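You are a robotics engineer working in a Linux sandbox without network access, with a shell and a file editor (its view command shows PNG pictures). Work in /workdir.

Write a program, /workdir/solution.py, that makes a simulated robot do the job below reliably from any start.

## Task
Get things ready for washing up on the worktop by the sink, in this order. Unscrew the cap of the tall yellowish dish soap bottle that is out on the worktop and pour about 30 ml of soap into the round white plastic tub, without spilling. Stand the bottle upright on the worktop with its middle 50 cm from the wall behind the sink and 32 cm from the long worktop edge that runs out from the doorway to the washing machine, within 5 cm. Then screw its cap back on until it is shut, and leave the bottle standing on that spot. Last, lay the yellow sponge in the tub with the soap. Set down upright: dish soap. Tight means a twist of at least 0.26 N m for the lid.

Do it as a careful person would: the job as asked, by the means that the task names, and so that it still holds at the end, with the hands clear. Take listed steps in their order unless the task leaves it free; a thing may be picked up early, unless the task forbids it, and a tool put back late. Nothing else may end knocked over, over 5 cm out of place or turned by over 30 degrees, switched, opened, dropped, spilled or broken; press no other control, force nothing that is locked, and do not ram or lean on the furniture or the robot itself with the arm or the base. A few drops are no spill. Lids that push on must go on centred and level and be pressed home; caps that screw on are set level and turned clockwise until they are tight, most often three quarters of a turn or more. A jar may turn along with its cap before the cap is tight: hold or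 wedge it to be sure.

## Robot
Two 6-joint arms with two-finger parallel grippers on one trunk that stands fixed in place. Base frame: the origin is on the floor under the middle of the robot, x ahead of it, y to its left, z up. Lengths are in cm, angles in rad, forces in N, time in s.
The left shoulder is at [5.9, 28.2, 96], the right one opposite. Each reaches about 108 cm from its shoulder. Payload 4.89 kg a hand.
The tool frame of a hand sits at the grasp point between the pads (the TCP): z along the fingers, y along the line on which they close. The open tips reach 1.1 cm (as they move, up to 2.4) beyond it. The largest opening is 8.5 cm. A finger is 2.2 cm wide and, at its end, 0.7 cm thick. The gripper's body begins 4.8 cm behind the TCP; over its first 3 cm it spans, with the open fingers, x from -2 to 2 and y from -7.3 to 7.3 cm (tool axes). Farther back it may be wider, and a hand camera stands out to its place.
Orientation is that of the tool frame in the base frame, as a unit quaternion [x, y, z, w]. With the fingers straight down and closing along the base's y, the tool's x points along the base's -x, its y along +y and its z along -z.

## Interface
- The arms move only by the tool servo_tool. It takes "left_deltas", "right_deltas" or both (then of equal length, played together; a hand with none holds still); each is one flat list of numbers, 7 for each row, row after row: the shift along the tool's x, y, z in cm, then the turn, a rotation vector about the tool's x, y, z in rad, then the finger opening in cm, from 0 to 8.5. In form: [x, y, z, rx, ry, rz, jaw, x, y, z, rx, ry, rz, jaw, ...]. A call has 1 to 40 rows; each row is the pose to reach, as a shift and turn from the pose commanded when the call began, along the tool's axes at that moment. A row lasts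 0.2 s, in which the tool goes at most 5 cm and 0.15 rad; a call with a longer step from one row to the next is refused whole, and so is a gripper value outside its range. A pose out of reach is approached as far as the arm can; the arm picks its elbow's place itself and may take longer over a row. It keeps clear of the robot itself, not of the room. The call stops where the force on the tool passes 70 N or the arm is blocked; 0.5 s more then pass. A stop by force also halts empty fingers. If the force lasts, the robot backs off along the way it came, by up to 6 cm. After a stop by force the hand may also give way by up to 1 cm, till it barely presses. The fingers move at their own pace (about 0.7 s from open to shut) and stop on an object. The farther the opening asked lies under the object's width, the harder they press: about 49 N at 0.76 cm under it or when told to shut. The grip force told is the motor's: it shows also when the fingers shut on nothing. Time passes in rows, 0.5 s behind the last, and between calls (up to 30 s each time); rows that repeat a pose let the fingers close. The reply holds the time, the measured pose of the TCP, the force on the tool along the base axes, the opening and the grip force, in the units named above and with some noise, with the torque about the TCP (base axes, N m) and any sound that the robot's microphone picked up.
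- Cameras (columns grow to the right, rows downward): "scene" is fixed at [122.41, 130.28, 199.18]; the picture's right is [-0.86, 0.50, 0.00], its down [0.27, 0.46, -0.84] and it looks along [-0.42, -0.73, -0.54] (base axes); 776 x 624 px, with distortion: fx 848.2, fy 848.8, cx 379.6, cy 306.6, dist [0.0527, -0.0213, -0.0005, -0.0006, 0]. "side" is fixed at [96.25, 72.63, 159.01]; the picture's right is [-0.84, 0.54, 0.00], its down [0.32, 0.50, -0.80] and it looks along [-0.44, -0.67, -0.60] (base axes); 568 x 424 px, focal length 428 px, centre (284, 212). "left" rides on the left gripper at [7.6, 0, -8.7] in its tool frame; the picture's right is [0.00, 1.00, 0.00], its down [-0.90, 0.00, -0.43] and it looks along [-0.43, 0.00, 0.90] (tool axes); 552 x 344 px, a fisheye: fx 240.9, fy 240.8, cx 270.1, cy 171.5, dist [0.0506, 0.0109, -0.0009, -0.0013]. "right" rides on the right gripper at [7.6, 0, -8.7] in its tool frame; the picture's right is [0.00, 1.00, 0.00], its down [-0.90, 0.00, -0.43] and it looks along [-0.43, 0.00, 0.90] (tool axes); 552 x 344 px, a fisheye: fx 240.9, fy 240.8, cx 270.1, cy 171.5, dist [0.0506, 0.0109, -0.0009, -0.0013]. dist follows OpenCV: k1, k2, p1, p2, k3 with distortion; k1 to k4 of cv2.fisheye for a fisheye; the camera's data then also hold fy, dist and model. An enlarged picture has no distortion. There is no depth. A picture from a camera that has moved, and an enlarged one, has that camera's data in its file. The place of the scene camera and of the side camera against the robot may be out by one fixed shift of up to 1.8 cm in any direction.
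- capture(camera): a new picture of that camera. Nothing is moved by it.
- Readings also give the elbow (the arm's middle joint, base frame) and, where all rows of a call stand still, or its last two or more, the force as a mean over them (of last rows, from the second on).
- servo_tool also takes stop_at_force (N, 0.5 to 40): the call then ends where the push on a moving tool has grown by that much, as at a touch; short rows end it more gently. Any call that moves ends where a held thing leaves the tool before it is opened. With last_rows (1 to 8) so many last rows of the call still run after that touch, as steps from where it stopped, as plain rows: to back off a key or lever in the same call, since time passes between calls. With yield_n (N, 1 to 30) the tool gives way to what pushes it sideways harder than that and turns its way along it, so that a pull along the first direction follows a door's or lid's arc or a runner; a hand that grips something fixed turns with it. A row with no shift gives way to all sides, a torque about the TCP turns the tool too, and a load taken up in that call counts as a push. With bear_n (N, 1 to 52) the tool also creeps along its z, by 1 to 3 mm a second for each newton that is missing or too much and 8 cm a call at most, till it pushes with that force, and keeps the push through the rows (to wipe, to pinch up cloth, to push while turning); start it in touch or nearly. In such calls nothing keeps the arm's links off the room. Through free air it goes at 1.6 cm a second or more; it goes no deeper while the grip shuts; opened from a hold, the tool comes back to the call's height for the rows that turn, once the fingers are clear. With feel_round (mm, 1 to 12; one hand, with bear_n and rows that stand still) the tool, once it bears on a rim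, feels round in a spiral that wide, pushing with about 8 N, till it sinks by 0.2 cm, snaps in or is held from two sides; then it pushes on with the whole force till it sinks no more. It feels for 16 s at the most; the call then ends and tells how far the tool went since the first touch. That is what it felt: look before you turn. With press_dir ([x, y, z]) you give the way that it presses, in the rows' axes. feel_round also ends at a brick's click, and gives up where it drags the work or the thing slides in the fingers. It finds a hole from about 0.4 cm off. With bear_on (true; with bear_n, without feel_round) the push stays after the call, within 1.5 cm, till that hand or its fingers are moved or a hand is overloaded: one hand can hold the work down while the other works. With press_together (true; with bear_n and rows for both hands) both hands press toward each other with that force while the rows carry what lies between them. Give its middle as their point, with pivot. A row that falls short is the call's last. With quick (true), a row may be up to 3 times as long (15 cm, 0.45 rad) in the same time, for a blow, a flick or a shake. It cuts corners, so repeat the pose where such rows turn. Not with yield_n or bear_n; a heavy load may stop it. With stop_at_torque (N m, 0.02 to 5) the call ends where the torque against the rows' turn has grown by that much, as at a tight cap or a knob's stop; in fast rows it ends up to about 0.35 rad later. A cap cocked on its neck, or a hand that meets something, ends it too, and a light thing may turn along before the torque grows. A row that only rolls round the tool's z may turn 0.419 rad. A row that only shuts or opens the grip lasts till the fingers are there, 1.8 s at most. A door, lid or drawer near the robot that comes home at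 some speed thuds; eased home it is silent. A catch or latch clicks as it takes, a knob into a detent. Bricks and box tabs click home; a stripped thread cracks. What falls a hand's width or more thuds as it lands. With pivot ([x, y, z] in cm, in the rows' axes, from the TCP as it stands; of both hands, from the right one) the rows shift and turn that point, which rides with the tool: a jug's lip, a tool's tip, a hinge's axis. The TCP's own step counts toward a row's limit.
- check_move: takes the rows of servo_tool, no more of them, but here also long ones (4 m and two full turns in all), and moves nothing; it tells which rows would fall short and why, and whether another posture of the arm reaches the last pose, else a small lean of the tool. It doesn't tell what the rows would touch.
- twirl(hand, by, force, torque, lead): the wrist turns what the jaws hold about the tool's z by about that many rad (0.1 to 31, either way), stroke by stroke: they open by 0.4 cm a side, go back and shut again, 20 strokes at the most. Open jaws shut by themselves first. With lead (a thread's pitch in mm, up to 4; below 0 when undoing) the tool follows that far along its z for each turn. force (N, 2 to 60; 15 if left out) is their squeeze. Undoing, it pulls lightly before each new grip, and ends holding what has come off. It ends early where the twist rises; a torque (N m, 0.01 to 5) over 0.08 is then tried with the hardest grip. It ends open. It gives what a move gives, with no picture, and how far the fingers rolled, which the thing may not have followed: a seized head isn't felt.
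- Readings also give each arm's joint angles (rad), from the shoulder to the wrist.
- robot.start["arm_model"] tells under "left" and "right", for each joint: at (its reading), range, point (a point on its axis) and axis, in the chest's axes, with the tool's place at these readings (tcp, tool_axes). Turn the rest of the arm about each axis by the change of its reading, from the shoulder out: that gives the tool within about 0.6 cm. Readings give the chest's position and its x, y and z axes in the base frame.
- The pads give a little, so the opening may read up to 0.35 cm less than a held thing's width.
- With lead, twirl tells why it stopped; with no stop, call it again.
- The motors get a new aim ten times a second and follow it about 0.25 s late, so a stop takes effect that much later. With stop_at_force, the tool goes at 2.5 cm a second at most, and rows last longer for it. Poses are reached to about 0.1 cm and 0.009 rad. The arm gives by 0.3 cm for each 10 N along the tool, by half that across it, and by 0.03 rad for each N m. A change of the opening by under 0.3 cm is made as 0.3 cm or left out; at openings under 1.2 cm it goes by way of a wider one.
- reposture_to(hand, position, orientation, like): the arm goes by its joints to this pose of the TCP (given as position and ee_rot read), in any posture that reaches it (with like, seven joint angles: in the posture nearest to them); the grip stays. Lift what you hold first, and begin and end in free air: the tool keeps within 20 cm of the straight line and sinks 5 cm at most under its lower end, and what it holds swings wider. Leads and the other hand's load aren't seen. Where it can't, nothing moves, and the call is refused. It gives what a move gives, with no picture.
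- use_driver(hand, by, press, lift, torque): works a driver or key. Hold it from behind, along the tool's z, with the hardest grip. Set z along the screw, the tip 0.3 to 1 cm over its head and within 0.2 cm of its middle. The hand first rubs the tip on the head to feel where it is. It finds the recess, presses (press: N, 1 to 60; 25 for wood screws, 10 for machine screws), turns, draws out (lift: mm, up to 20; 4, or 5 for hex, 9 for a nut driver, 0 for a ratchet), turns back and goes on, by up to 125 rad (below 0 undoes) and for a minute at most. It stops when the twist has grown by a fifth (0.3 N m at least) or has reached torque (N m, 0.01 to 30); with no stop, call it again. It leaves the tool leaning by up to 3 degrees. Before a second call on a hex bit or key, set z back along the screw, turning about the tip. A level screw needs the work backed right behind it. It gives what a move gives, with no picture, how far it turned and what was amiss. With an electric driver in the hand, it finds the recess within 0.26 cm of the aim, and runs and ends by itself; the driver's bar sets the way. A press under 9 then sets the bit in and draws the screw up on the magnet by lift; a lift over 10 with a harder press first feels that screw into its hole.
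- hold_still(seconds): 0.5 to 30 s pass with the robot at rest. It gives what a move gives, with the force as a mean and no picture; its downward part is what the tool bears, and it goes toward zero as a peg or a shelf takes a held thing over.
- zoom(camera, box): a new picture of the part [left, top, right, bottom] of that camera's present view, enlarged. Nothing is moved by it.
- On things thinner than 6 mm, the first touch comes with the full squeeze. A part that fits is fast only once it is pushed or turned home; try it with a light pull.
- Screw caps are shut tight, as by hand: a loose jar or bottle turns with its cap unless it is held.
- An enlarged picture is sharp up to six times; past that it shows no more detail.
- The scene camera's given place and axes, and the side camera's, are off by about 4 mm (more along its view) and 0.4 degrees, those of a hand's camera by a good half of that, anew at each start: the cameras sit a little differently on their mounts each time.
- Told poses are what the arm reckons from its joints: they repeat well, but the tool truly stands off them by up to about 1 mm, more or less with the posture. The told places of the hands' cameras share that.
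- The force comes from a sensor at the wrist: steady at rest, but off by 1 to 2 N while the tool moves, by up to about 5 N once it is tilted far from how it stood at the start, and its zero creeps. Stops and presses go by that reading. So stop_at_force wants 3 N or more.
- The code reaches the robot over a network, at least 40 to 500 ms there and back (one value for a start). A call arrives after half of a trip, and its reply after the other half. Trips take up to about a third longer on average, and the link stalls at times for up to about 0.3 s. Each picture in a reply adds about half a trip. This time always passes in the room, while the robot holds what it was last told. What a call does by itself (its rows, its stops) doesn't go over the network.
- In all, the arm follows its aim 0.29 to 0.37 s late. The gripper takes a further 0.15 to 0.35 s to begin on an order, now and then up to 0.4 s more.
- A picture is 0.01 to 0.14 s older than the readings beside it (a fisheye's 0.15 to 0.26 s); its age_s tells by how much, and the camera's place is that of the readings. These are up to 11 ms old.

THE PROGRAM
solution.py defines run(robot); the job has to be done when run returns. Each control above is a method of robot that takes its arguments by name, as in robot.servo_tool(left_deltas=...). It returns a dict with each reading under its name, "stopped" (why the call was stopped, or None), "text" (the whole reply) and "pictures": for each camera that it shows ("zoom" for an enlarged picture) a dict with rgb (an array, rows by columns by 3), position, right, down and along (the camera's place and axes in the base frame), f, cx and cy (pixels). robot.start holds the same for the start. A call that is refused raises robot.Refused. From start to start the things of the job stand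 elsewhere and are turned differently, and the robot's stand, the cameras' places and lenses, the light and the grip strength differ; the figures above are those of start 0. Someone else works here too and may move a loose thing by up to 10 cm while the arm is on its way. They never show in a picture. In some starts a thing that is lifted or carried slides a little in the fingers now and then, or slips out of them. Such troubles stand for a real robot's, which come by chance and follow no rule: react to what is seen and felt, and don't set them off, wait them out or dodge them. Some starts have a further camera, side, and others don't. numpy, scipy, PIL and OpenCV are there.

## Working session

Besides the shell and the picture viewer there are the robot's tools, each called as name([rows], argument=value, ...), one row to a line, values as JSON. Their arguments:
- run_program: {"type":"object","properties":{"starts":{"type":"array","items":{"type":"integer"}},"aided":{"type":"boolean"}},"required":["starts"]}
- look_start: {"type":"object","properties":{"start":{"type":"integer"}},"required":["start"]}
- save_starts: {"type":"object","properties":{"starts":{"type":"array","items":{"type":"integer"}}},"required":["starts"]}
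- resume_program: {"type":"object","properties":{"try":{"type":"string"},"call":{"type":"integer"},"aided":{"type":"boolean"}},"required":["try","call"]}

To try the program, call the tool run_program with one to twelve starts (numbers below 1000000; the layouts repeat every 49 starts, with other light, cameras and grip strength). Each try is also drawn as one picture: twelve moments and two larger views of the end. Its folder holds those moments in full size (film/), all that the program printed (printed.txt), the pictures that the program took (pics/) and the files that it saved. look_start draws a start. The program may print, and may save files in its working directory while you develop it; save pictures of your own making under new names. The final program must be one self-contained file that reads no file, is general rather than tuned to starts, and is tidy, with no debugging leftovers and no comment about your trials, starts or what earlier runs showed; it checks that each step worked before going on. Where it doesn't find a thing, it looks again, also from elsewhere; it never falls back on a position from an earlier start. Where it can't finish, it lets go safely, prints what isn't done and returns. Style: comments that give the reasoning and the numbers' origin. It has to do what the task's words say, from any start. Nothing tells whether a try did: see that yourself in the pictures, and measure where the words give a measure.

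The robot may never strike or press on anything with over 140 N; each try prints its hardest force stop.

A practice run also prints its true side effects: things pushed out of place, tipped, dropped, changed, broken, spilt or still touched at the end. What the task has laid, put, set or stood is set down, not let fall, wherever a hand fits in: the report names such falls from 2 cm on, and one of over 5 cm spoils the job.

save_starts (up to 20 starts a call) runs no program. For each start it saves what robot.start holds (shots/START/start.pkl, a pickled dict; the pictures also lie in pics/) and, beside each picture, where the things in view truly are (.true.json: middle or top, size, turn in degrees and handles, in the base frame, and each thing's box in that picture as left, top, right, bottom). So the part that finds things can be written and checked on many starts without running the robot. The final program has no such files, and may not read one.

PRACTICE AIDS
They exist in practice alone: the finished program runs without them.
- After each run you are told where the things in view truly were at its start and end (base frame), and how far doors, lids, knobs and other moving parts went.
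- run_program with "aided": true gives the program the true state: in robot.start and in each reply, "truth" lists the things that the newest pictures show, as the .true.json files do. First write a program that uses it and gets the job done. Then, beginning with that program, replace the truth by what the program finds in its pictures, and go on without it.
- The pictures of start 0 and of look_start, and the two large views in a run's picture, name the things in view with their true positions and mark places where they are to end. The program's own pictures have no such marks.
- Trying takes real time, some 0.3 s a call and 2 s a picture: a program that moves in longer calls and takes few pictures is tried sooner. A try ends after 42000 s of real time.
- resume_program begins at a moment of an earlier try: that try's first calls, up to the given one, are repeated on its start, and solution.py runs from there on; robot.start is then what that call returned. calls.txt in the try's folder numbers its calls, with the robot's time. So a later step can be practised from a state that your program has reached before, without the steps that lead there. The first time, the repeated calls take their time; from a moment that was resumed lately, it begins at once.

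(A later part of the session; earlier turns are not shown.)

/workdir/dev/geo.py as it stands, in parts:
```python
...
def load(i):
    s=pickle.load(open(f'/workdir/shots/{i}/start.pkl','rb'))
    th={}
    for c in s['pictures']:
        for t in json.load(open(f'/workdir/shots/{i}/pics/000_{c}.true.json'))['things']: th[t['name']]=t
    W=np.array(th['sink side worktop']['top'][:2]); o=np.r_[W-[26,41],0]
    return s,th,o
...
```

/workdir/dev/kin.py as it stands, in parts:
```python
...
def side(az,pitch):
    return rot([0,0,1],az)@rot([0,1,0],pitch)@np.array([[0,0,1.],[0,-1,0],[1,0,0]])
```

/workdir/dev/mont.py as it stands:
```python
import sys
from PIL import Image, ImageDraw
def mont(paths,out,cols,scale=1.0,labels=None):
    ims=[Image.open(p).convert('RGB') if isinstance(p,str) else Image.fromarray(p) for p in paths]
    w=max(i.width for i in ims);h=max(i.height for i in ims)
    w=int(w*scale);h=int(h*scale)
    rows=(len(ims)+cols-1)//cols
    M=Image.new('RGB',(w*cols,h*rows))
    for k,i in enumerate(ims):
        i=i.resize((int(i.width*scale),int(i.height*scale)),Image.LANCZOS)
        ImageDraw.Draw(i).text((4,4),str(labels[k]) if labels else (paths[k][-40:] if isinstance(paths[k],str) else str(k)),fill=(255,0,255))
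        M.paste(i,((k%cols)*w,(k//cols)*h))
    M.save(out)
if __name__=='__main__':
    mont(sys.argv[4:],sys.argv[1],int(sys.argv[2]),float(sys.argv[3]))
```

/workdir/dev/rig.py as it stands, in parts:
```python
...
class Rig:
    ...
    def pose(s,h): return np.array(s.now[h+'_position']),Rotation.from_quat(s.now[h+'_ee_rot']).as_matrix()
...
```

View /tmp/m.png

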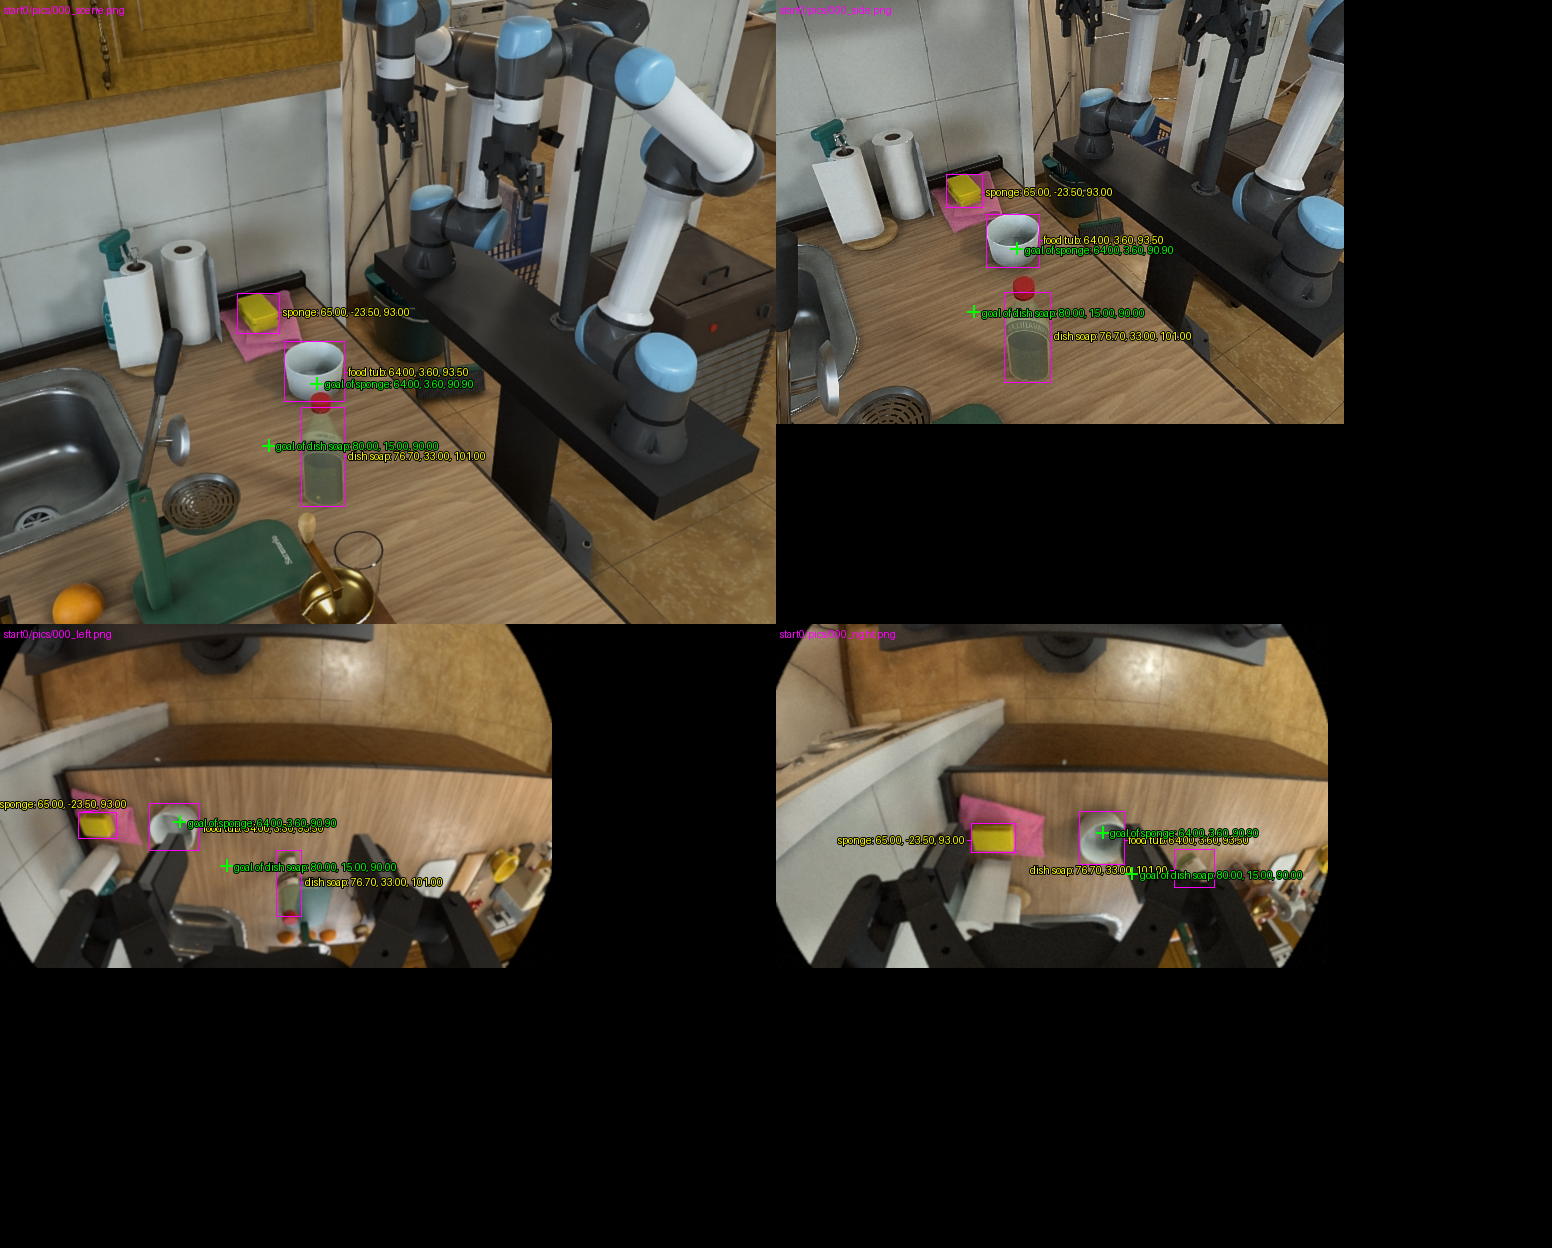

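```bash
cd /workdir && for i in 004 006 009 011; do echo "=== $i"; cat runs/${i}_start0/solution.py | cut -c1-220 | tail -n 60; done
```

```text
=== 004
import sys; sys.path.insert(0,'/workdir/dev')
from rig import *
np.set_printoptions(precision=2,suppress=True)
def run(robot):
    g=Rig(robot);T=g.truth
    o=np.array(T['sink side worktop']['top'])-[26,41,90]
    B=np.array(T['dish soap']['centre']);yaw=rad(T['dish soap']['yaw'])
    W=o+[16,66,0]
    phi=np.arctan2(W[1]+42,W[0]-6)-rad(8)
    d=wrap(phi-yaw,np.pi)
    a1=np.arctan2(B[1]-42,B[0]-6)-d/2; a2=a1+d
    tilt=rad(20);zt=113.1
    R1=down(a1,tilt)
    g.move('left',[B[0],B[1],zt]-R1[:,2]*8,R1,jaw=6);g.show('above')
    g.look('left')
    g.move('left',[B[0],B[1],zt],R1,speed=1.5);g.show('at cap')
    g.grip('left',2.0);g.show('gripped')
    g.look('left');g.look('side',np.r_[B[:2],112],14)
    g.shift('left',UP*1.5,speed=1);g.note(robot.hold_still(seconds=2));g.show('lifted')
    g.move('left',[W[0],W[1],zt+1.5],down(a2,tilt),speed=2,turn=0.08);g.show('carried')
    g.shift('left',-UP*2.5,speed=0.2,stop_at_force=4);g.show('set down')
    g.look('left');print(T['dish soap'],T.get('lid'))
    Rs=side(phi,rad(8));P=np.r_[W[:2],101.5]
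    A=Arm(robot.start['arm_model']['right'])
    pre=P-Rs[:,2]*14+UP*8
    q=A.ik(pre,Rs,[0.5,0.5,1.5,0.3,-1.57,0]);print(q)
    g.note(robot.reposture_to(hand='right',position=list(pre),orientation=list(Rotation.from_matrix(Rs).as_quat()),like=list(np.insert(q,2,0))));g.show('repost');print(g.q('right'))
    g.move('right',P-Rs[:,2]*10,Rs);g.look('right')
    g.move('right',P,Rs,speed=1.5,stop_at_force=6);g.show('around')
    g.grip('right',3.3);g.show('gripped body')
    g.look('right');g.look('scene')
    print(T['dish soap'],T.get('lid'))
=== 006
import sys; sys.path.insert(0,'/workdir/dev')
from rig import *
np.set_printoptions(precision=2,suppress=True)
def run(robot):
    g=resume(robot,{'left':2.0,'right':3.3});T=g.truth
    p,R=g.pose('left');base=np.arctan2(p[1]-42,p[0]-6);tilt=rad(20)
    g.grip('left',4.4)
    z=p[2]
    for k in range(10):
        g.move('left',np.r_[p[:2],z],down(base-rad(35),tilt),turn=0.14)
        g.grip('left',2.0);brief(g,'grip')
        if k==0:
            for j in range(4):
                g.move('left',np.r_[p[:2],z],down(base-rad(35-3*(j+1)),tilt),turn=0.03);brief(g,'  start')
        z+=0.06
        g.move('left',np.r_[p[:2],z],down(base+rad(35),tilt),turn=0.08);brief(g,'turn')
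        z0=g.pose('left')[0][2]
        g.shift('left',UP*0.5,speed=0.3);g.note(robot.hold_still(seconds=0.5));brief(g,'pull')
        g.look('left');lid(g)
        if g.pose('left')[0][2]-z0>0.45 and g.now['right_position'][2]<101.6: break
        g.shift('left',-UP*0.5,speed=0.3)
        g.grip('left',4.4)
    g.shift('left',UP*3,speed=0.4,stop_at_force=5);g.show('up')
    g.look('left');g.look('right');lid(g)
=== 009
import sys; sys.path.insert(0,'/workdir/dev')
from rig import *
np.set_printoptions(precision=2,suppress=True)
def run(robot):
    g=resume(robot,{'left':2.0,'right':3.3});T=g.truth
    tub=np.array([64,3.6,97.]);p,R=g.pose('right')
    lip=R.T@(np.array([64.06,30.95,112])-p)
    g.shift('left',UP*14)
    phi=np.arctan2(tub[1]+42,tub[0]-6)
    g.shift('right',UP*9,speed=2)
    Rs=side(phi,rad(8));fwd=np.array([np.cos(phi),np.sin(phi),0]);left=np.cross(UP,fwd)
    def pose(th):
        Rt=rot(fwd,rad(th))@Rs
        z=np.interp(th,[0,30,50,70,80],[121,119,113,104,101]);d=np.interp(th,[0,30,70],[10,4,1])
        return np.r_[tub[:2],z]+left*d-Rt@lip,Rt
    g.move('right',*pose(0),speed=2)
    g.note(robot.hold_still(seconds=2));brief(g,'up','right')
    g.note(robot.zoom(camera='right',box=[190,170,350,330]))
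    g.play('right',[pose(t) for t in np.linspace(0,76,25)[1:]]);brief(g,'76','right')
    pl,Rl=aim([tub[0],tub[1],93],rad(-85),rad(22),40)
    g.move('left',pl,Rl);brief(g,'watch')
    g.play('right',[pose(t) for t in np.linspace(76,86,5)[1:]])
    for th in [87,88,89,90,91,92,93,94,95,96,96,96]:
        g.play('right',[pose(th)]*2);print(th,g.now['time'])
        g.look('left',np.r_[tub[:2],95],18);g.look('side',np.r_[tub[:2],98],18)
    g.play('right',[pose(t) for t in np.linspace(96,70,7)[1:]]);brief(g,'70','right')
    g.look('left',np.r_[tub[:2],95],18);g.look('side',np.r_[tub[:2],98],18)
    g.shift('left',[0,20,8])
    g.play('right',[pose(t) for t in np.linspace(70,0,25)[1:]])
    g.note(robot.hold_still(seconds=2));brief(g,'up','right')
    g.note(robot.zoom(camera='right',box=[190,170,350,330]));print(T['food tub'])
=== 011
import sys; sys.path.insert(0,'/workdir/dev')
from rig import *
np.set_printoptions(precision=2,suppress=True)
def run(robot):
    g=resume(robot,{'left':2.0,'right':3.3});T=g.truth
    tub=np.array([64,3.6,97.]);p,R=g.pose('right')
    lip=R.T@(np.array([64.06,30.95,112])-p)
    g.shift('left',UP*14+[-5,10,0])
    phi=np.arctan2(tub[1]+42,tub[0]-6)
    g.shift('right',UP*9,speed=2)
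    Rs=side(phi,rad(8));fwd=np.array([np.cos(phi),np.sin(phi),0]);left=np.cross(UP,fwd)
    def pose(th):
        Rt=rot(fwd,rad(th))@Rs
        z=np.interp(th,[0,30,50,70,80],[121,119,113,104,101]);d=np.interp(th,[0,30,70],[10,4,0])
        return np.r_[tub[:2],z]+left*d-Rt@lip,Rt
    def level():
        g.note(robot.hold_still(seconds=2));brief(g,'up','right')
        g.note(robot.zoom(camera='right',box=[190,170,350,330]))
    g.move('right',*pose(0),speed=2);level()
    g.play('right',[pose(t) for t in np.linspace(0,88,30)[1:]]);brief(g,'88','right')
    def snap(th):
        a=g.note(robot.zoom(camera='right',box=[400,0,520,120]))['pictures']['zoom']['rgb'].astype(float)
        robot.zoom(camera='side',box=[200,180,280,260])
        gr=np.mean(a[...,2]<0.6*a[...,1]);ax=g.pose('right')[1]@R.T@UP;b=T['dish soap'];print(th,g.now['time'],round(gr,3),round(np.degrees(np.arccos(ax[2])),2),b['tilt'],b['yaw'],b['centre'],g.now['right_gripper_width']
    g0=snap(88);on=False
    for th in np.arange(91,104,0.5):
        g.play('right',[pose(th)]*2)
        for k in range(1):
            if snap(th)>g0+0.01: on=True;break
            g.note(robot.hold_still(seconds=0.5))
        if on: break
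    for k in range(14):
        g.note(robot.hold_still(seconds=0.5 if k<8 else 2.5));snap(th)
    g.play('right',[pose(t) for t in np.linspace(th,0,30)[1:]]);level()
```

```bash
cd /workdir && ls runs/008_start0/pics runs/009_start0/pics runs/010_start0/pics runs/011_start0/pics | grep -v json | tr '\n' ' '; python3 - <<'E'
import pickle
s=pickle.load(open('shots/0/start.pkl','rb'))
print(s['arm_model']['left']);print(s['arm_model']['right']);print([k for k in s])
E
```

```text
runs/008_start0/pics: 089_right.png 093_right.png 094_zoom.png 099_right.png 100_zoom.png 105_left.png 106_zoom.png 108_left.png 109_zoom.png 112_left.png 113_zoom.png 115_left.png 116_zoom.png 118_left.png 119_zoom.png 121_left.png 122_zoom.png 124_left.png 125_zoom.png 127_left.png 128_zoom.png 131_left.png 132_zoom.png 134_left.png 135_zoom.png 137_left.png 138_zoom.png 140_left.png 141_zoom.png 143_left.png 144_zoom.png 146_left.png 147_zoom.png 150_left.png 151_zoom.png 153_left.png 154_zoom.png 155_right.png 156_scene.png 157_zoom.png 159_left.png 160_zoom.png 165_right.png 166_zoom.png  runs/009_start0/pics: 090_right.png 097_zoom.png 104_left.png 105_zoom.png 106_side.png 107_zoom.png 109_left.png 110_zoom.png 111_side.png 112_zoom.png 114_left.png 115_zoom.png 116_side.png 117_zoom.png 119_left.png 120_zoom.png 121_side.png 122_zoom.png 125_left.png 126_zoom.png 127_side.png 128_zoom.png 130_left.png 131_zoom.png 132_side.png 133_zoom.png 135_left.png 136_zoom.png 137_side.png 138_zoom.png 140_left.png 141_zoom.png 142_side.png 143_zoom.png 145_left.png 146_zoom.png 147_side.png 148_zoom.png 151_left.png 152_zoom.png 153_side.png 154_zoom.png 156_left.png 157_zoom.png 158_side.png 159_zoom.png 161_left.png 162_zoom.png 163_side.png 164_zoom.png 166_left.png 167_zoom.png 168_side.png 169_zoom.png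 174_zoom.png  runs/010_start0/pics: 090_right.png 097_zoom.png 100_zoom.png 101_zoom.png 103_zoom.png 104_zoom.png 106_zoom.png 107_zoom.png 109_zoom.png 110_zoom.png 114_zoom.png 115_zoom.png 117_zoom.png 118_zoom.png 120_zoom.png 121_zoom.png 125_zoom.png 126_zoom.png 128_zoom.png 129_zoom.png 131_zoom.png 132_zoom.png 136_zoom.png 137_zoom.png 139_zoom.png 140_zoom.png 142_zoom.png 143_zoom.png 147_zoom.png 148_zoom.png 150_zoom.png 151_zoom.png 153_zoom.png 154_zoom.png 157_zoom.png 158_zoom.png 161_zoom.png 162_zoom.png 164_zoom.png 165_zoom.png 168_zoom.png 169_zoom.png 171_zoom.png 172_zoom.png 175_zoom.png 176_zoom.png 179_zoom.png 180_zoom.png 182_zoom.png 183_zoom.png 185_zoom.png 186_zoom.png 190_zoom.png 191_zoom.png 193_zoom.png 194_zoom.png 196_zoom.png 197_zoom.png 199_zoom.png 200_zoom.png 202_zoom.png 203_zoom.png 205_zoom.png 206_zoom.png 208_zoom.png 209_zoom.png 212_zoom.png 213_zoom.png 215_zoom.png 216_zoom.png 218_zoom.png 219_zoom.png 221_zoom.png 222_zoom.png 225_zoom.png 226_zoom.png 228_zoom.png 229_zoom.png 231_zoom.png 232_zoom.png 236_zoom.png  runs/011_start0/pics: 090_right.png 097_zoom.png 100_zoom.png 101_zoom.png 103_zoom.png 104_zoom.png 107_zoom.png 108_zoom.png 110_zoom.png 111_zoom.png 113_zoom.png 114_zoom.png 117_zoom.png 118_zoom.png 120_zoom.png 121_zoom.png 123_zoom.png 124_zoom.png 126_zoom.png 127_zoom.png 129_zoom.png 130_zoom.png 132_zoom.png 133_zoom.png 136_zoom.png 137_zoom.png 139_zoom.png 140_zoom.png 142_zoom.png 143_zoom.png 146_zoom.png 147_zoom.png 149_zoom.png 150_zoom.png 152_zoom.png 153_zoom.png 157_zoom.png {'at': [0.01012, -0.22811, 0.0, 1.17862, 0.94859, 1.57062, 0.01012], 'range': [[-2.96706, 2.96706], [-1.65806, 1.95477], [0.0, 0.0], [0.03491, 2.86234], [-1.15192, 4.76475], [-2.96706, 2.96706], [-3.05433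, 3.05433]], 'point': [[6.0, 42.0, 0.0], [5.86, 28.2, 0.0], [5.86, 28.2, 0.0], [-3.62, 41.4, 41.4], [28.27, 41.08, 64.19], [28.15, 28.38, 64.19], [38.13, 28.27, 54.17]], 'axis': [[0.0, 0.0, -1.0], [0.0101, 0.9999, 0.0], [0.0, 0.0, 0.0], [0.0101, 0.9999, 0.0], [-0.0101, -0.9999, 0.0], [0.9999, -0.0101, -0.0019], [0.0019, 0.0001, 1.0]], 'slides': [False, False, False, False, False, False, False], 'tcp': [38.1, 28.27, 39.96], 'tool_axes': [[-1.0, 0.0, 0.0019], [0.0, 1.0, -0.0001], [-0.0019, -0.0001, -1.0]]}
{'at': [0.48049, -0.05917, 0.0, 1.15488, 1.09589, 1.57097, 0.48101], 'range': [[-2.96706, 2.96706], [-1.65806, 1.95477], [0.0, 0.0], [0.03491, 2.86234], [-1.15192, 4.76475], [-2.96706, 2.96706], [-3.05433, 3.05433]], 'point': [[6.0, -42.0, 0.0], [-0.38, -29.76, 0.0], [-0.38, -29.76, 0.0], [3.45, -42.54, 42.43], [34.36, -26.43, 60.36], [28.49, -15.17, 60.36], [37.36, -10.55, 50.36]], 'axis': [[0.0, 0.0, 1.0], [-0.4622, 0.8868, 0.0], [0.0, 0.0, 0.0], [-0.4622, 0.8868, 0.0], [0.4622, -0.8868, 0.0], [-0.8868, -0.4622, -0.0001], [0.0002, -0.0001, -1.0]], 'slides': [False, False, False, False, False, False, False], 'tcp': [37.36, -10.55, 36.15], 'tool_axes': [[-1.0, 0.0005, -0.0002], [0.0005, 1.0, -0.0001], [0.0002, -0.0001, -1.0]]}
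['stopped', 'text', 'time', 'left_position', 'left_ee_rot', 'left_force', 'left_torque', 'left_gripper_width', 'left_grip_force', 'left_joint angles', 'left_elbow', 'right_position', 'right_ee_rot', 'right_force', 'right_torque', 'right_gripper_width', 'right_grip_force', 'right_joint angles', 'right_elbow', 'chest position', 'chest axes', 'pictures', 'arm_model']
```

```bash
cd /workdir && python3 dev/mont.py /tmp/m.png 3 0.9 runs/009_start0/pics/097_zoom.png runs/009_start0/pics/174_zoom.png runs/009_start0/pics/153_side.png runs/009_start0/pics/152_zoom.png runs/009_start0/pics/154_zoom.png runs/009_start0/pics/167_zoom.png; ls runs/011_start0/pics | grep png | tail -3
```

```text
152_zoom.png
153_zoom.png
157_zoom.png
```

View /tmp/m.png

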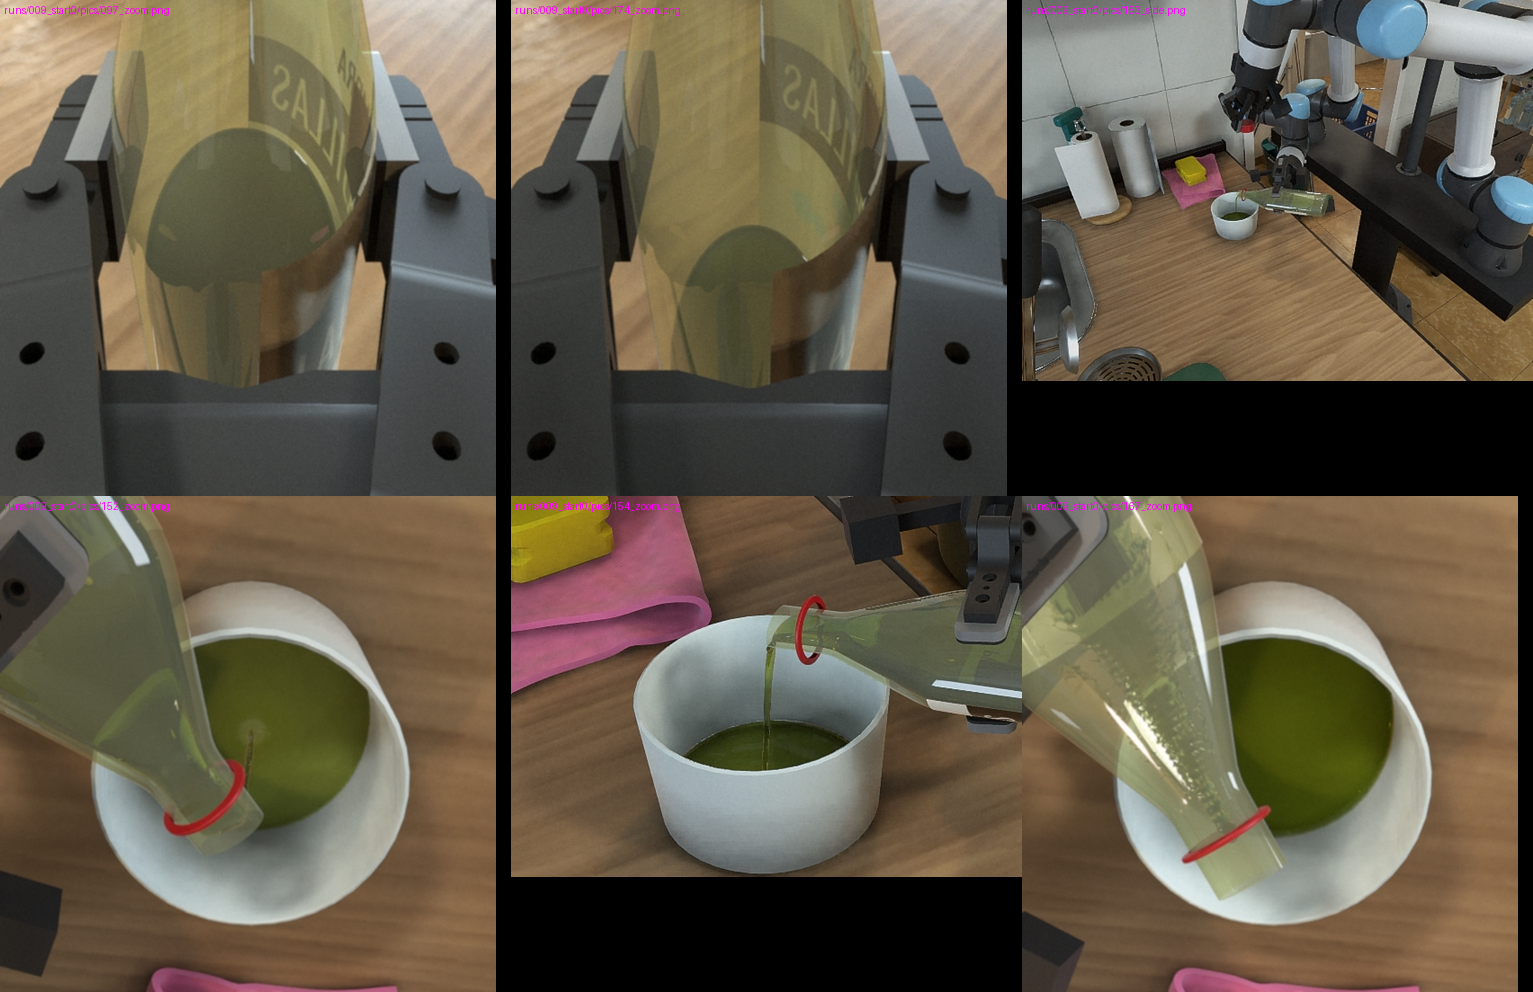

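```bash
mkdir -p /workdir/src && cd /workdir && cat > src/a_geometry.py <<'E'
import cv2
import numpy as np
from scipy.optimize import least_squares
from scipy.spatial.transform import Rotation

rad = np.radians
UP = np.array([0.0, 0.0, 1.0])


class Trouble(Exception):
    """A step that could not be done."""


# ---------------------------------------------------------------- poses
# A pose is a pair: the TCP's place and the matrix of the tool's axes.

def turn(axis, angle):
    return Rotation.from_rotvec(np.asarray(axis) * angle).as_matrix()


def heading(azimuth):
    return np.array([np.cos(azimuth), np.sin(azimuth), 0.0])


def bearing(start, end):
    return np.arctan2(end[1] - start[1], end[0] - start[0])


def wrap(angle, period=2 * np.pi):
    return (angle + period / 2) % period - period / 2


def at(place, z):
    return np.array([place[0], place[1], z])


def apart(a, b):
    return np.hypot(a[0] - b[0], a[1] - b[1])


def from_above(azimuth, lean):
    """Fingers down, leaning toward the azimuth, with the camera behind them."""
    return turn(UP, azimuth) @ turn([0, 1, 0], -lean) @ np.diag([-1.0, 1.0, -1.0])


def from_side(azimuth, dip):
    """Fingers toward the azimuth, dipped under the level, with the camera on top."""
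    return from_above(azimuth, np.pi / 2 - dip) @ np.diag([-1.0, -1.0, 1.0])


def shifted(pose, by):
    return pose[0] + by, pose[1]


def backed(pose, by):
    return shifted(pose, -by * pose[1][:, 2])


def turned(pose, centre, rotation):
    return centre + rotation @ (pose[0] - centre), rotation @ pose[1]


def line(a, b, step=3.0, swing=0.12):
    """Poses from a to b, at most step cm and swing rad apart, with gentle ends."""
    spin = Rotation.from_matrix(b[1] @ a[1].T).as_rotvec()
    count = int(1.4 * max(np.linalg.norm(b[0] - a[0]) / step, np.linalg.norm(spin) / swing)) + 1
    share = np.arange(1, count + 1) / count
    share -= 0.4 * np.sin(2 * np.pi * share) / (2 * np.pi)
    axes = Rotation.from_rotvec(np.outer(share, spin)).as_matrix() @ a[1]
    return list(zip(a[0] + np.outer(share, b[0] - a[0]), axes))


def through(poses, **pace):
    return [pose for a, b in zip(poses, poses[1:]) for pose in line(a, b, **pace)]


# ---------------------------------------------------------------- the arms
# Link lengths and joint ranges are those of robot.start["arm_model"].

BASE = {"left": np.array([6.0, 42.0, 96.0]), "right": np.array([6.0, -42.0, 96.0])}
UPPER_ARM, FOREARM, WRIST, HAND, SIDESTEP = 42.5, 39.2, 10.0, 24.2, 13.6
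# Kept inside the true ranges, and off the stretched elbow and the straight wrist.
JOINT_LOW = np.array([-2.8, -1.5, 0.3, -1.0, 0.35, -2.9])
JOINT_HIGH = np.array([2.8, 1.8, 2.7, 4.6, 2.75, 2.9])


def dot(a, b):
    return np.sum(a * b, axis=-1)


def posture(hand, poses, flipped):
    """Joint angles, which poses are in reach, and the arm's joints as points.

    The three middle axes are parallel, so this has a closed form. A flipped wrist stands
    above a level hand and not under it, where it would meet the worktop.
    """
    tcp, axes = (np.array(part) for part in zip(*poses))
    inward = 1 if hand == "right" else -1
    wrist = tcp - HAND * axes[:, :, 2]
    x, y, _ = (wrist - BASE[hand]).T
    swing = np.arctan2(y, x) - inward * np.arcsin(np.minimum(SIDESTEP / np.hypot(x, y), 1))
    ahead = np.c_[np.cos(swing), np.sin(swing), 0 * swing]
    across = np.cross(UP, ahead)
    link = np.cross(axes[:, :, 2], across) * (-1 if flipped else 1)
    link /= np.linalg.norm(link, axis=1, keepdims=True) + 1e-9
    knuckle = wrist - WRIST * link
    out, up = dot(knuckle - BASE[hand], ahead), knuckle[:, 2] - BASE[hand][2]
    bend = np.arccos(np.clip((out**2 + up**2 - UPPER_ARM**2 - FOREARM**2)
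                             / (2 * UPPER_ARM * FOREARM), -1, 1))
    lift = np.arctan2(out, up) - np.arctan2(FOREARM * np.sin(bend),
                                            UPPER_ARM + FOREARM * np.cos(bend))
    nod = wrap(lift + bend - np.arctan2(-link[:, 2], dot(link, ahead)) - 1.8) + 1.8
    cock = np.arccos(np.clip(inward * dot(axes[:, :, 2], across), -1, 1))
    roll = inward * np.arctan2(dot(link, axes[:, :, 1]), -dot(link, axes[:, :, 0]))
    joints = np.c_[inward * swing, lift, bend, nod, cock, roll]
    reached = np.all((joints > JOINT_LOW) & (joints < JOINT_HIGH), axis=1)
    joints[:, 4] *= -1 if flipped else 1
    elbow = BASE[hand] + UPPER_ARM * (ahead * np.sin(lift)[:, None] + np.outer(np.cos(lift), UP))
    step = inward * SIDESTEP * across
    chain = [BASE[hand] + step, elbow + step, elbow, knuckle - step, knuckle, wrist,
             tcp - 11.5 * axes[:, :, 2]]
    return joints, reached, chain


def arm_balls(hand, poses, flipped, jaw, load=()):
    """The arm, its gripper and a load as balls (x, y, z, radius), and what is in reach.

    The load's balls are given in the tool's frame, like the gripper's, which follow the
    measures in the robot's description.
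    """
    _, reached, chain = posture(hand, poses, flipped)
    balls = [np.c_[a + share * (b - a), np.full(len(a), radius)]
             for a, b, radius, count in zip(chain, chain[1:], (6, 6.5, 4.5, 5, 4.8, 4.3),
                                            (8, 3, 10, 4, 3, 4))
             for share in np.linspace(0, 1, count)]
    finger, knuckle = jaw / 2 + 1.3, jaw / 4 + 2.8
    tcp, axes = (np.array(part) for part in zip(*poses))
    for *place, radius in [(0, 0, -7, 3), (0, knuckle, -6.3, 2.4), (0, -knuckle, -6.3, 2.4),
                           (0, finger, -3, 1.7), (0, -finger, -3, 1.7),
                           (0, finger - 0.9, 0.7, 1.1), (0, 0.9 - finger, 0.7, 1.1),
                           (7.6, 0, -10, 2.5), *load]:
        balls.append(np.c_[tcp + axes @ place, np.full(len(tcp), radius)])
    return np.stack(balls, axis=1), reached
E
cat > dev/t_posture.py <<'E'
import sys; sys.path.insert(0,'/workdir/src'); sys.path.insert(0,'/workdir/dev')
from a_geometry import *
import geo, kin
np.set_printoptions(precision=3,suppress=True)
s,th,o=geo.load(0)
rng=np.random.default_rng(0)
for h in ('left','right'):
    A=kin.Arm(s['arm_model'][h])
    for k in range(4):
        q=np.array([rng.uniform(-.8,.8),rng.uniform(-.3,.8),rng.uniform(.6,2),rng.uniform(0,2),rng.uniform(.6,2.4)*(-1)**k,rng.uniform(-2,2)])
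        p,R,P,_=A.fk(q)
        j,ok,ch=posture(h,[(p,R)],q[4]<0)
        print(h,q,j[0]-q,ok)
print(from_side(.3,.14)-kin.side(.3,.14))
E
python3 dev/t_posture.py
```

```text
left [ 0.219 -0.003  0.657  0.033  2.064  1.651] [-0.006 -0.004  0.005  0.004  0.004 -0.006] [ True]
left [ 0.171  0.502  1.361  1.87  -2.069 -1.989] [-0.003 -0.001  0.001 -0.002  0.     0.004] [ True]
left [ 0.572 -0.263  1.622  0.351  2.154  0.166] [-0.006 -0.003  0.002  0.002  0.005 -0.004] [ True]
left [-0.32   0.165  0.64   0.249 -1.807  0.589] [-0.005 -0.001  0.001 -0.001  0.003  0.004] [ True]
right [0.185 0.122 1.996 1.962 1.834 0.602] [-0.004 -0.001  0.002  0.002  0.001 -0.004] [ True]
right [ 0.302  0.128  0.789  1.443 -1.546 -0.759] [-0.004 -0.002  0.002 -0.    -0.002  0.004] [ True]
right [-0.023  0.678  1.908  0.716  1.629 -0.713] [-0.005 -0.001  0.002  0.001  0.004  0.001] [ True]
right [ 0.151  0.072  1.148  1.781 -1.009  0.493] [-0.004 -0.001  0.002  0.002 -0.002  0.004] [ True]
[[ 0.  0. -0.]
 [ 0.  0.  0.]
 [-0.  0. -0.]]
```

```bash
cd /workdir && python3 - <<'E'
import sys; sys.path.insert(0,'dev')
import geo, numpy as np
for i in range(40):
    s,th,o=geo.load(i)
    print(i,o[:2],s['left_position'],s['right_position'],np.round(s['left_ee_rot'],2),np.round(s['right_ee_rot'],2),s['chest position'])
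E
python3 - <<'E'
import sys; sys.path.insert(0,'/workdir/dev')
from mont import mont
mont([f'/workdir/shots/{i}/pics/000_scene.png' for i in (1,2,3,5,7,11)],'/tmp/m.png',3,0.7)
E
```

```text
0 [ 48. -35.] [38.11, 28.27, 135.96] [37.36, -10.55, 132.14] [ 0.  1.  0. -0.] [0. 1. 0. 0.] [0.01, -0.02, 95.99]
1 [ 48. -45.] [43.23, 19.51, 123.1] [37.3, -10.69, 129.65] [ 0.  1.  0. -0.] [0. 1. 0. 0.] [-0.0, -0.0, 95.98]
2 [ 53. -45.] [50.44, 24.46, 123.08] [45.01, -15.05, 123.08] [0. 1. 0. 0.] [0. 1. 0. 0.] [-0.01, -0.01, 95.99]
3 [ 48. -35.] [46.06, 38.49, 128.06] [37.76, -9.03, 128.18] [0. 1. 0. 0.] [0. 1. 0. 0.] [-0.01, -0.02, 96.0]
4 [ 53. -45.] [33.85, 66.29, 126.17] [37.62, -9.38, 129.8] [0. 1. 0. 0.] [0. 1. 0. 0.] [0.0, -0.0, 96.0]
5 [ 43. -45.] [41.88, 22.22, 128.0] [36.55, -13.07, 127.26] [0. 1. 0. 0.] [0. 1. 0. 0.] [-0.01, -0.0, 95.99]
6 [ 48. -45.] [34.96, 16.84, 130.61] [45.29, -14.16, 123.11] [ 0.  1. -0.  0.] [0. 1. 0. 0.] [0.0, -0.01, 96.0]
7 [ 43. -40.] [39.05, 26.95, 128.85] [38.27, -6.16, 125.76] [0. 1. 0. 0.] [-0.  1.  0. -0.] [0.01, 0.01, 96.01]
8 [ 53. -45.] [50.02, 25.26, 123.11] [45.49, -13.51, 123.19] [0. 1. 0. 0.] [0. 1. 0. 0.] [0.0, 0.02, 96.0]
9 [ 43. -40.] [50.34, 24.61, 123.11] [38.2, -6.87, 126.14] [0. 1. 0. 0.] [0. 1. 0. 0.] [0.01, 0.01, 96.01]
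10 [ 48. -40.] [35.7, 15.27, 131.13] [35.86, -14.71, 133.63] [0. 1. 0. 0.] [-0.  1.  0. -0.] [0.0, -0.0, 96.0]
11 [ 48. -35.] [32.44, 21.38, 132.54] [37.82, -8.47, 123.12] [0. 1. 0. 0.] [0. 1. 0. 0.] [-0.0, -0.01, 96.0]
12 [ 48. -35.] [39.97, 25.56, 129.27] [38.63, -3.53, 127.67] [0. 1. 0. 0.] [0. 1. 0. 0.] [0.0, 0.01, 95.98]
13 [ 53. -45.] [33.14, 20.11, 134.92] [38.45, -5.29, 123.08] [0. 1. 0. 0.] [0. 1. 0. 0.] [-0.01, -0.01, 96.0]
14 [ 48. -45.] [51.06, 31.71, 123.08] [36.93, -11.86, 126.13] [0. 1. 0. 0.] [0. 1. 0. 0.] [0.01, -0.01, 96.01]
15 [ 43. -40.] [38.17, 28.22, 128.66] [37.2, -10.92, 123.1] [ 0.  1.  0. -0.] [0. 1. 0. 0.] [-0.02, 0.01, 96.01]
16 [ 53. -35.] [37.25, 29.35, 135.8] [38.11, -7.26, 129.3] [0. 1. 0. 0.] [0. 1. 0. 0.] [0.0, 0.01, 95.99]
17 [ 43. -40.] [40.35, 24.96, 128.18] [37.95, -7.97, 129.84] [-0.  1. -0. -0.] [0. 1. 0. 0.] [-0.01, 0.0, 95.98]
18 [ 48. -45.] [39.36, 26.38, 130.06] [45.47, -13.62, 123.12] [ 0.  1. -0. -0.] [0. 1. 0. 0.] [0.0, -0.0, 96.01]
19 [ 48. -45.] [39.65, 26.04, 128.16] [37.92, -8.19, 123.09] [ 0.  1. -0.  0.] [0. 1. 0. 0.] [-0.0, 0.01, 95.99]
20 [ 48. -35.] [37.06, 29.63, 135.38] [38.44, -5.08, 128.49] [0. 1. 0. 0.] [ 0.  1.  0. -0.] [0.01, 0.01, 96.01]
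21 [ 48. -45.] [41.49, 22.97, 126.44] [45.68, -12.86, 123.06] [ 0.  1. -0. -0.] [ 0.  1.  0. -0.] [-0.0, -0.01, 96.0]
22 [ 48. -40.] [32.95, 20.55, 131.3] [37.95, -7.87, 126.47] [ 0.  1. -0.  0.] [ 0.  1.  0. -0.] [0.01, -0.02, 96.01]
23 [ 38. -50.] [35.34, 16.02, 130.03] [36.65, -12.71, 131.65] [0. 1. 0. 0.] [0. 1. 0. 0.] [0.0, -0.01, 95.99]
24 [ 43. -55.] [40.04, 25.43, 130.04] [37.6, -9.44, 123.05] [0. 1. 0. 0.] [ 0.  1.  0. -0.] [0.01, 0.0, 96.02]
25 [ 53. -40.] [41.26, 23.38, 129.35] [38.35, -6.26, 128.57] [0. 1. 0. 0.] [ 0.  1. -0.  0.] [0.02, -0.02, 96.0]
26 [ 53. -40.] [39.74, 25.87, 127.41] [36.92, -11.88, 127.24] [0. 1. 0. 0.] [0. 1. 0. 0.] [0.01, -0.01, 96.0]
27 [ 48. -35.] [41.72, 52.0, 125.62] [38.78, 0.66, 123.1] [0. 1. 0. 0.] [0. 1. 0. 0.] [-0.02, -0.0, 95.99]
28 [ 48. -40.] [33.87, 66.07, 125.48] [37.74, -8.96, 129.77] [0. 1. 0. 0.] [0. 1. 0. 0.] [0.01, -0.0, 96.0]
29 [ 53. -40.] [48.92, 38.22, 126.69] [37.55, -10.13, 125.91] [0. 1. 0. 0.] [0. 1. 0. 0.] [0.0, 0.0, 96.0]
30 [ 53. -45.] [33.05, 20.47, 130.68] [38.44, -5.17, 128.32] [ 0.  1.  0. -0.] [0. 1. 0. 0.] [-0.01, 0.0, 96.0]
31 [ 53. -35.] [32.06, 21.89, 131.53] [38.7, -2.64, 123.1] [0. 1. 0. 0.] [0. 1. 0. 0.] [-0.0, -0.0, 96.02]
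32 [ 48. -40.] [40.19, 25.2, 129.65] [37.86, -8.46, 128.97] [0. 1. 0. 0.] [0. 1. 0. 0.] [0.0, -0.0, 95.98]
33 [ 48. -40.] [31.42, 22.79, 135.69] [38.21, -6.8, 130.62] [0. 1. 0. 0.] [0. 1. 0. 0.] [0.02, -0.01, 95.99]
34 [ 48. -35.] [36.32, 30.47, 132.8] [38.54, -4.19, 123.12] [0. 1. 0. 0.] [0. 1. 0. 0.] [0.01, 0.0, 95.99]
35 [ 48. -45.] [41.4, 23.14, 125.88] [37.53, -9.88, 127.25] [ 0.  1. -0. -0.] [0. 1. 0. 0.] [-0.02, 0.01, 96.0]
36 [ 43. -40.] [32.23, 21.59, 133.24] [38.13, -7.35, 123.14] [0. 1. 0. 0.] [0. 1. 0. 0.] [0.02, 0.0, 95.99]
37 [ 48. -45.] [32.91, 20.64, 130.47] [45.38, -13.74, 123.14] [0. 1. 0. 0.] [0. 1. 0. 0.] [0.01, 0.01, 96.01]
38 [ 48. -35.] [37.83, 28.51, 131.86] [37.85, -8.45, 123.09] [-0.  1.  0. -0.] [0. 1. 0. 0.] [0.01, 0.02, 96.0]
39 [ 43. -40.] [38.59, 27.54, 132.07] [37.16, -11.12, 128.47] [0. 1. 0. 0.] [0. 1. 0. 0.] [0.0, 0.01, 96.01]
```

View /tmp/m.png

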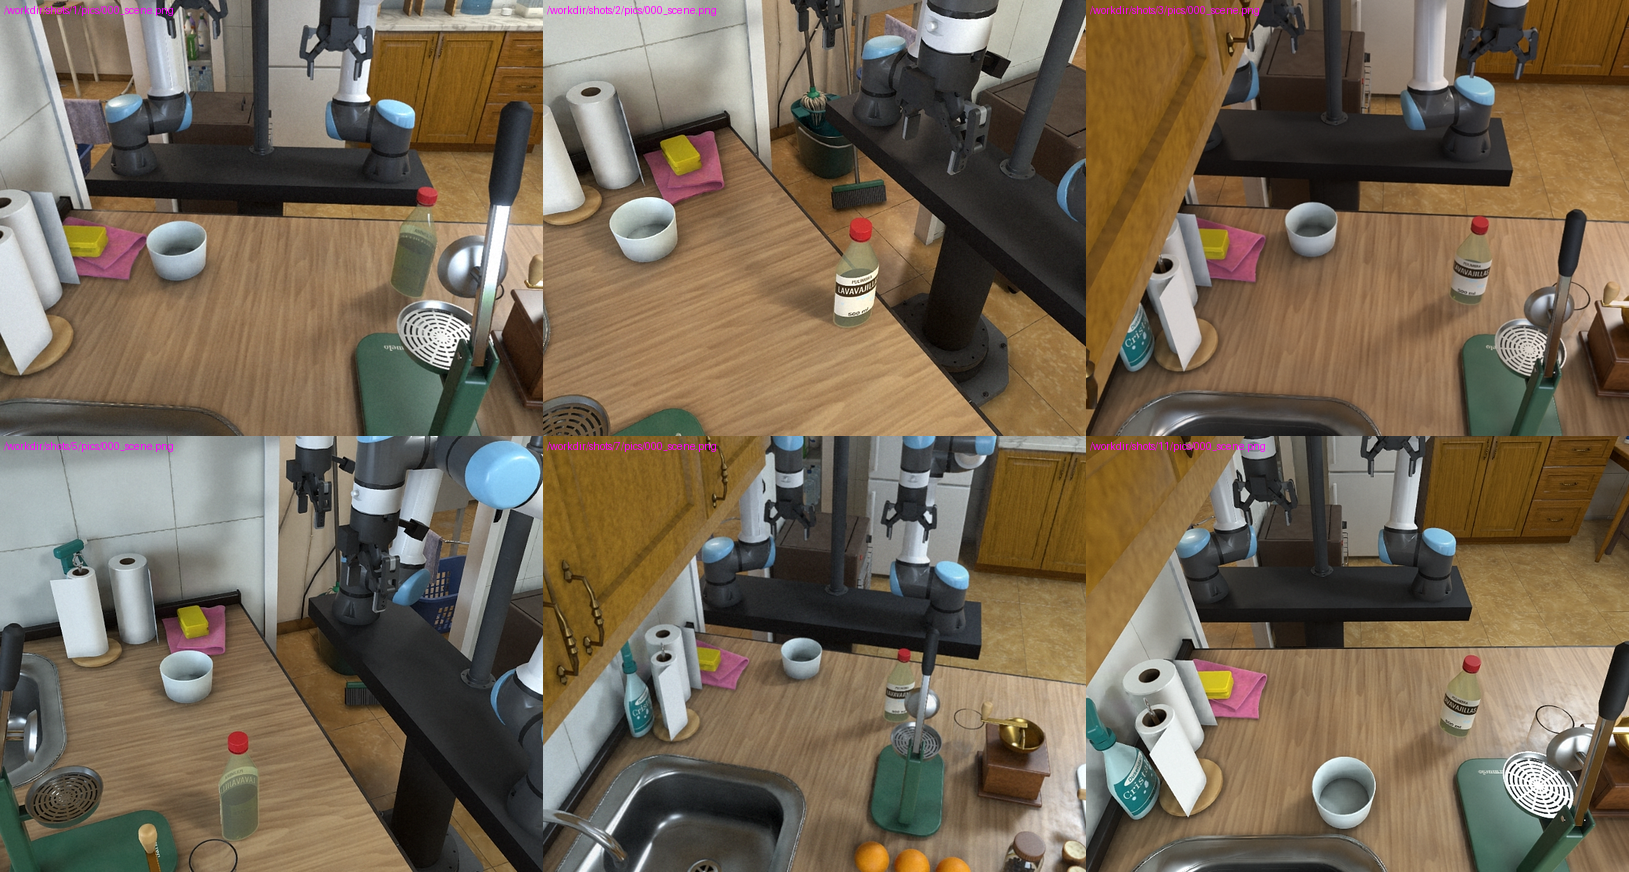

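```bash
cd /workdir && sed -i 's/42.5, 39.2, 10.0, 24.2, 13.6/42.5, 39.2, 10.0, 24.2, 13.4/' src/a_geometry.py && cat > src/c_view.py <<'E'
# ---------------------------------------------------------------- pictures

class View:
    """A picture with its camera: points to pixels, pixels to rays."""

    def __init__(self, picture):
        self.rgb = cv2.GaussianBlur(picture["rgb"].astype(np.float32), (0, 0), 0.7) + 1
        self.eye = np.array(picture["position"], float)
        self.axes = np.array([picture[k] for k in ("right", "down", "along")], float)
        self.focal = np.array([picture["f"], picture.get("fy", picture["f"])])
        self.centre = np.array([picture["cx"], picture["cy"]])
        self.size = np.array(self.rgb.shape[1::-1])
        self.angles = np.linspace(0, 1.5, 1500)
        if picture.get("model") == "fisheye":
            self.radii = self.angles * np.polyval([*picture["dist"][::-1], 1], self.angles**2)
        else:
            self.radii = np.tan(self.angles)

    def pixels(self, points):
        local = (np.asarray(points) - self.eye) @ self.axes.T
        off = np.linalg.norm(local[..., :2], axis=-1, keepdims=True) + 1e-9
        radius = np.interp(np.arctan2(off, local[..., 2:]), self.angles, self.radii)
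        return self.centre + self.focal * local[..., :2] * radius / off

    def on_level(self, pixels, z):
        """Where the rays through these pixels meet the level z."""
        flat = (np.asarray(pixels, float) - self.centre) / self.focal
        radius = np.linalg.norm(flat, axis=-1, keepdims=True) + 1e-9
        angle = np.interp(radius, self.radii, self.angles)
        rays = np.concatenate([flat / radius * np.sin(angle), np.cos(angle)], axis=-1) @ self.axes
        return self.eye + rays * (z - self.eye[2]) / np.minimum(rays[..., 2:], -1e-3)

    def sample(self, image, pixels):
        """The image's values at these pixels; not-a-number outside the picture."""
        grid = np.asarray(pixels, np.float32).reshape(-1, pixels.shape[-2], 2)
        values = cv2.remap(image.astype(np.float32), grid, None, cv2.INTER_LINEAR,
                           borderValue=(np.nan,) * 4)
        return values.reshape(pixels.shape[:-1] + image.shape[2:])
E
cat > dev/lib.py <<'E'
"""loads the parts of the program into one namespace"""
import glob, sys
sys.path.insert(0,'/workdir/dev')
for f in sorted(glob.glob('/workdir/src/?_*.py')): exec(compile(open(f).read(),f,'exec'))
np.set_printoptions(precision=2,suppress=True,linewidth=170)
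E
cat > /tmp/t.py <<'E'
import sys; sys.path.insert(0,'/workdir/dev')
from lib import *
import geo; from mont import mont
ims=[]
for i in (0,2,4,9,23,24,14,27):
    s,th,o=geo.load(i)
    for c in ('right','left'):
        v=View(s['pictures'][c])
        X,Y=np.meshgrid(np.arange(25,85,.25),np.arange(-70,30,.25))
        im=np.nan_to_num(v.sample(v.rgb,v.pixels(np.stack([X,Y,0*X+90],-1)))).clip(0,255).astype(np.uint8)
        cv2.circle(im,(int((o[0]-25)*4),int((o[1]+70)*4)),2,(0,255,255),-1)
        ims.append(im)
mont(ims,'/tmp/m.png',8,0.9)
E
python3 /tmp/t.py
```

```text
(no output)
```

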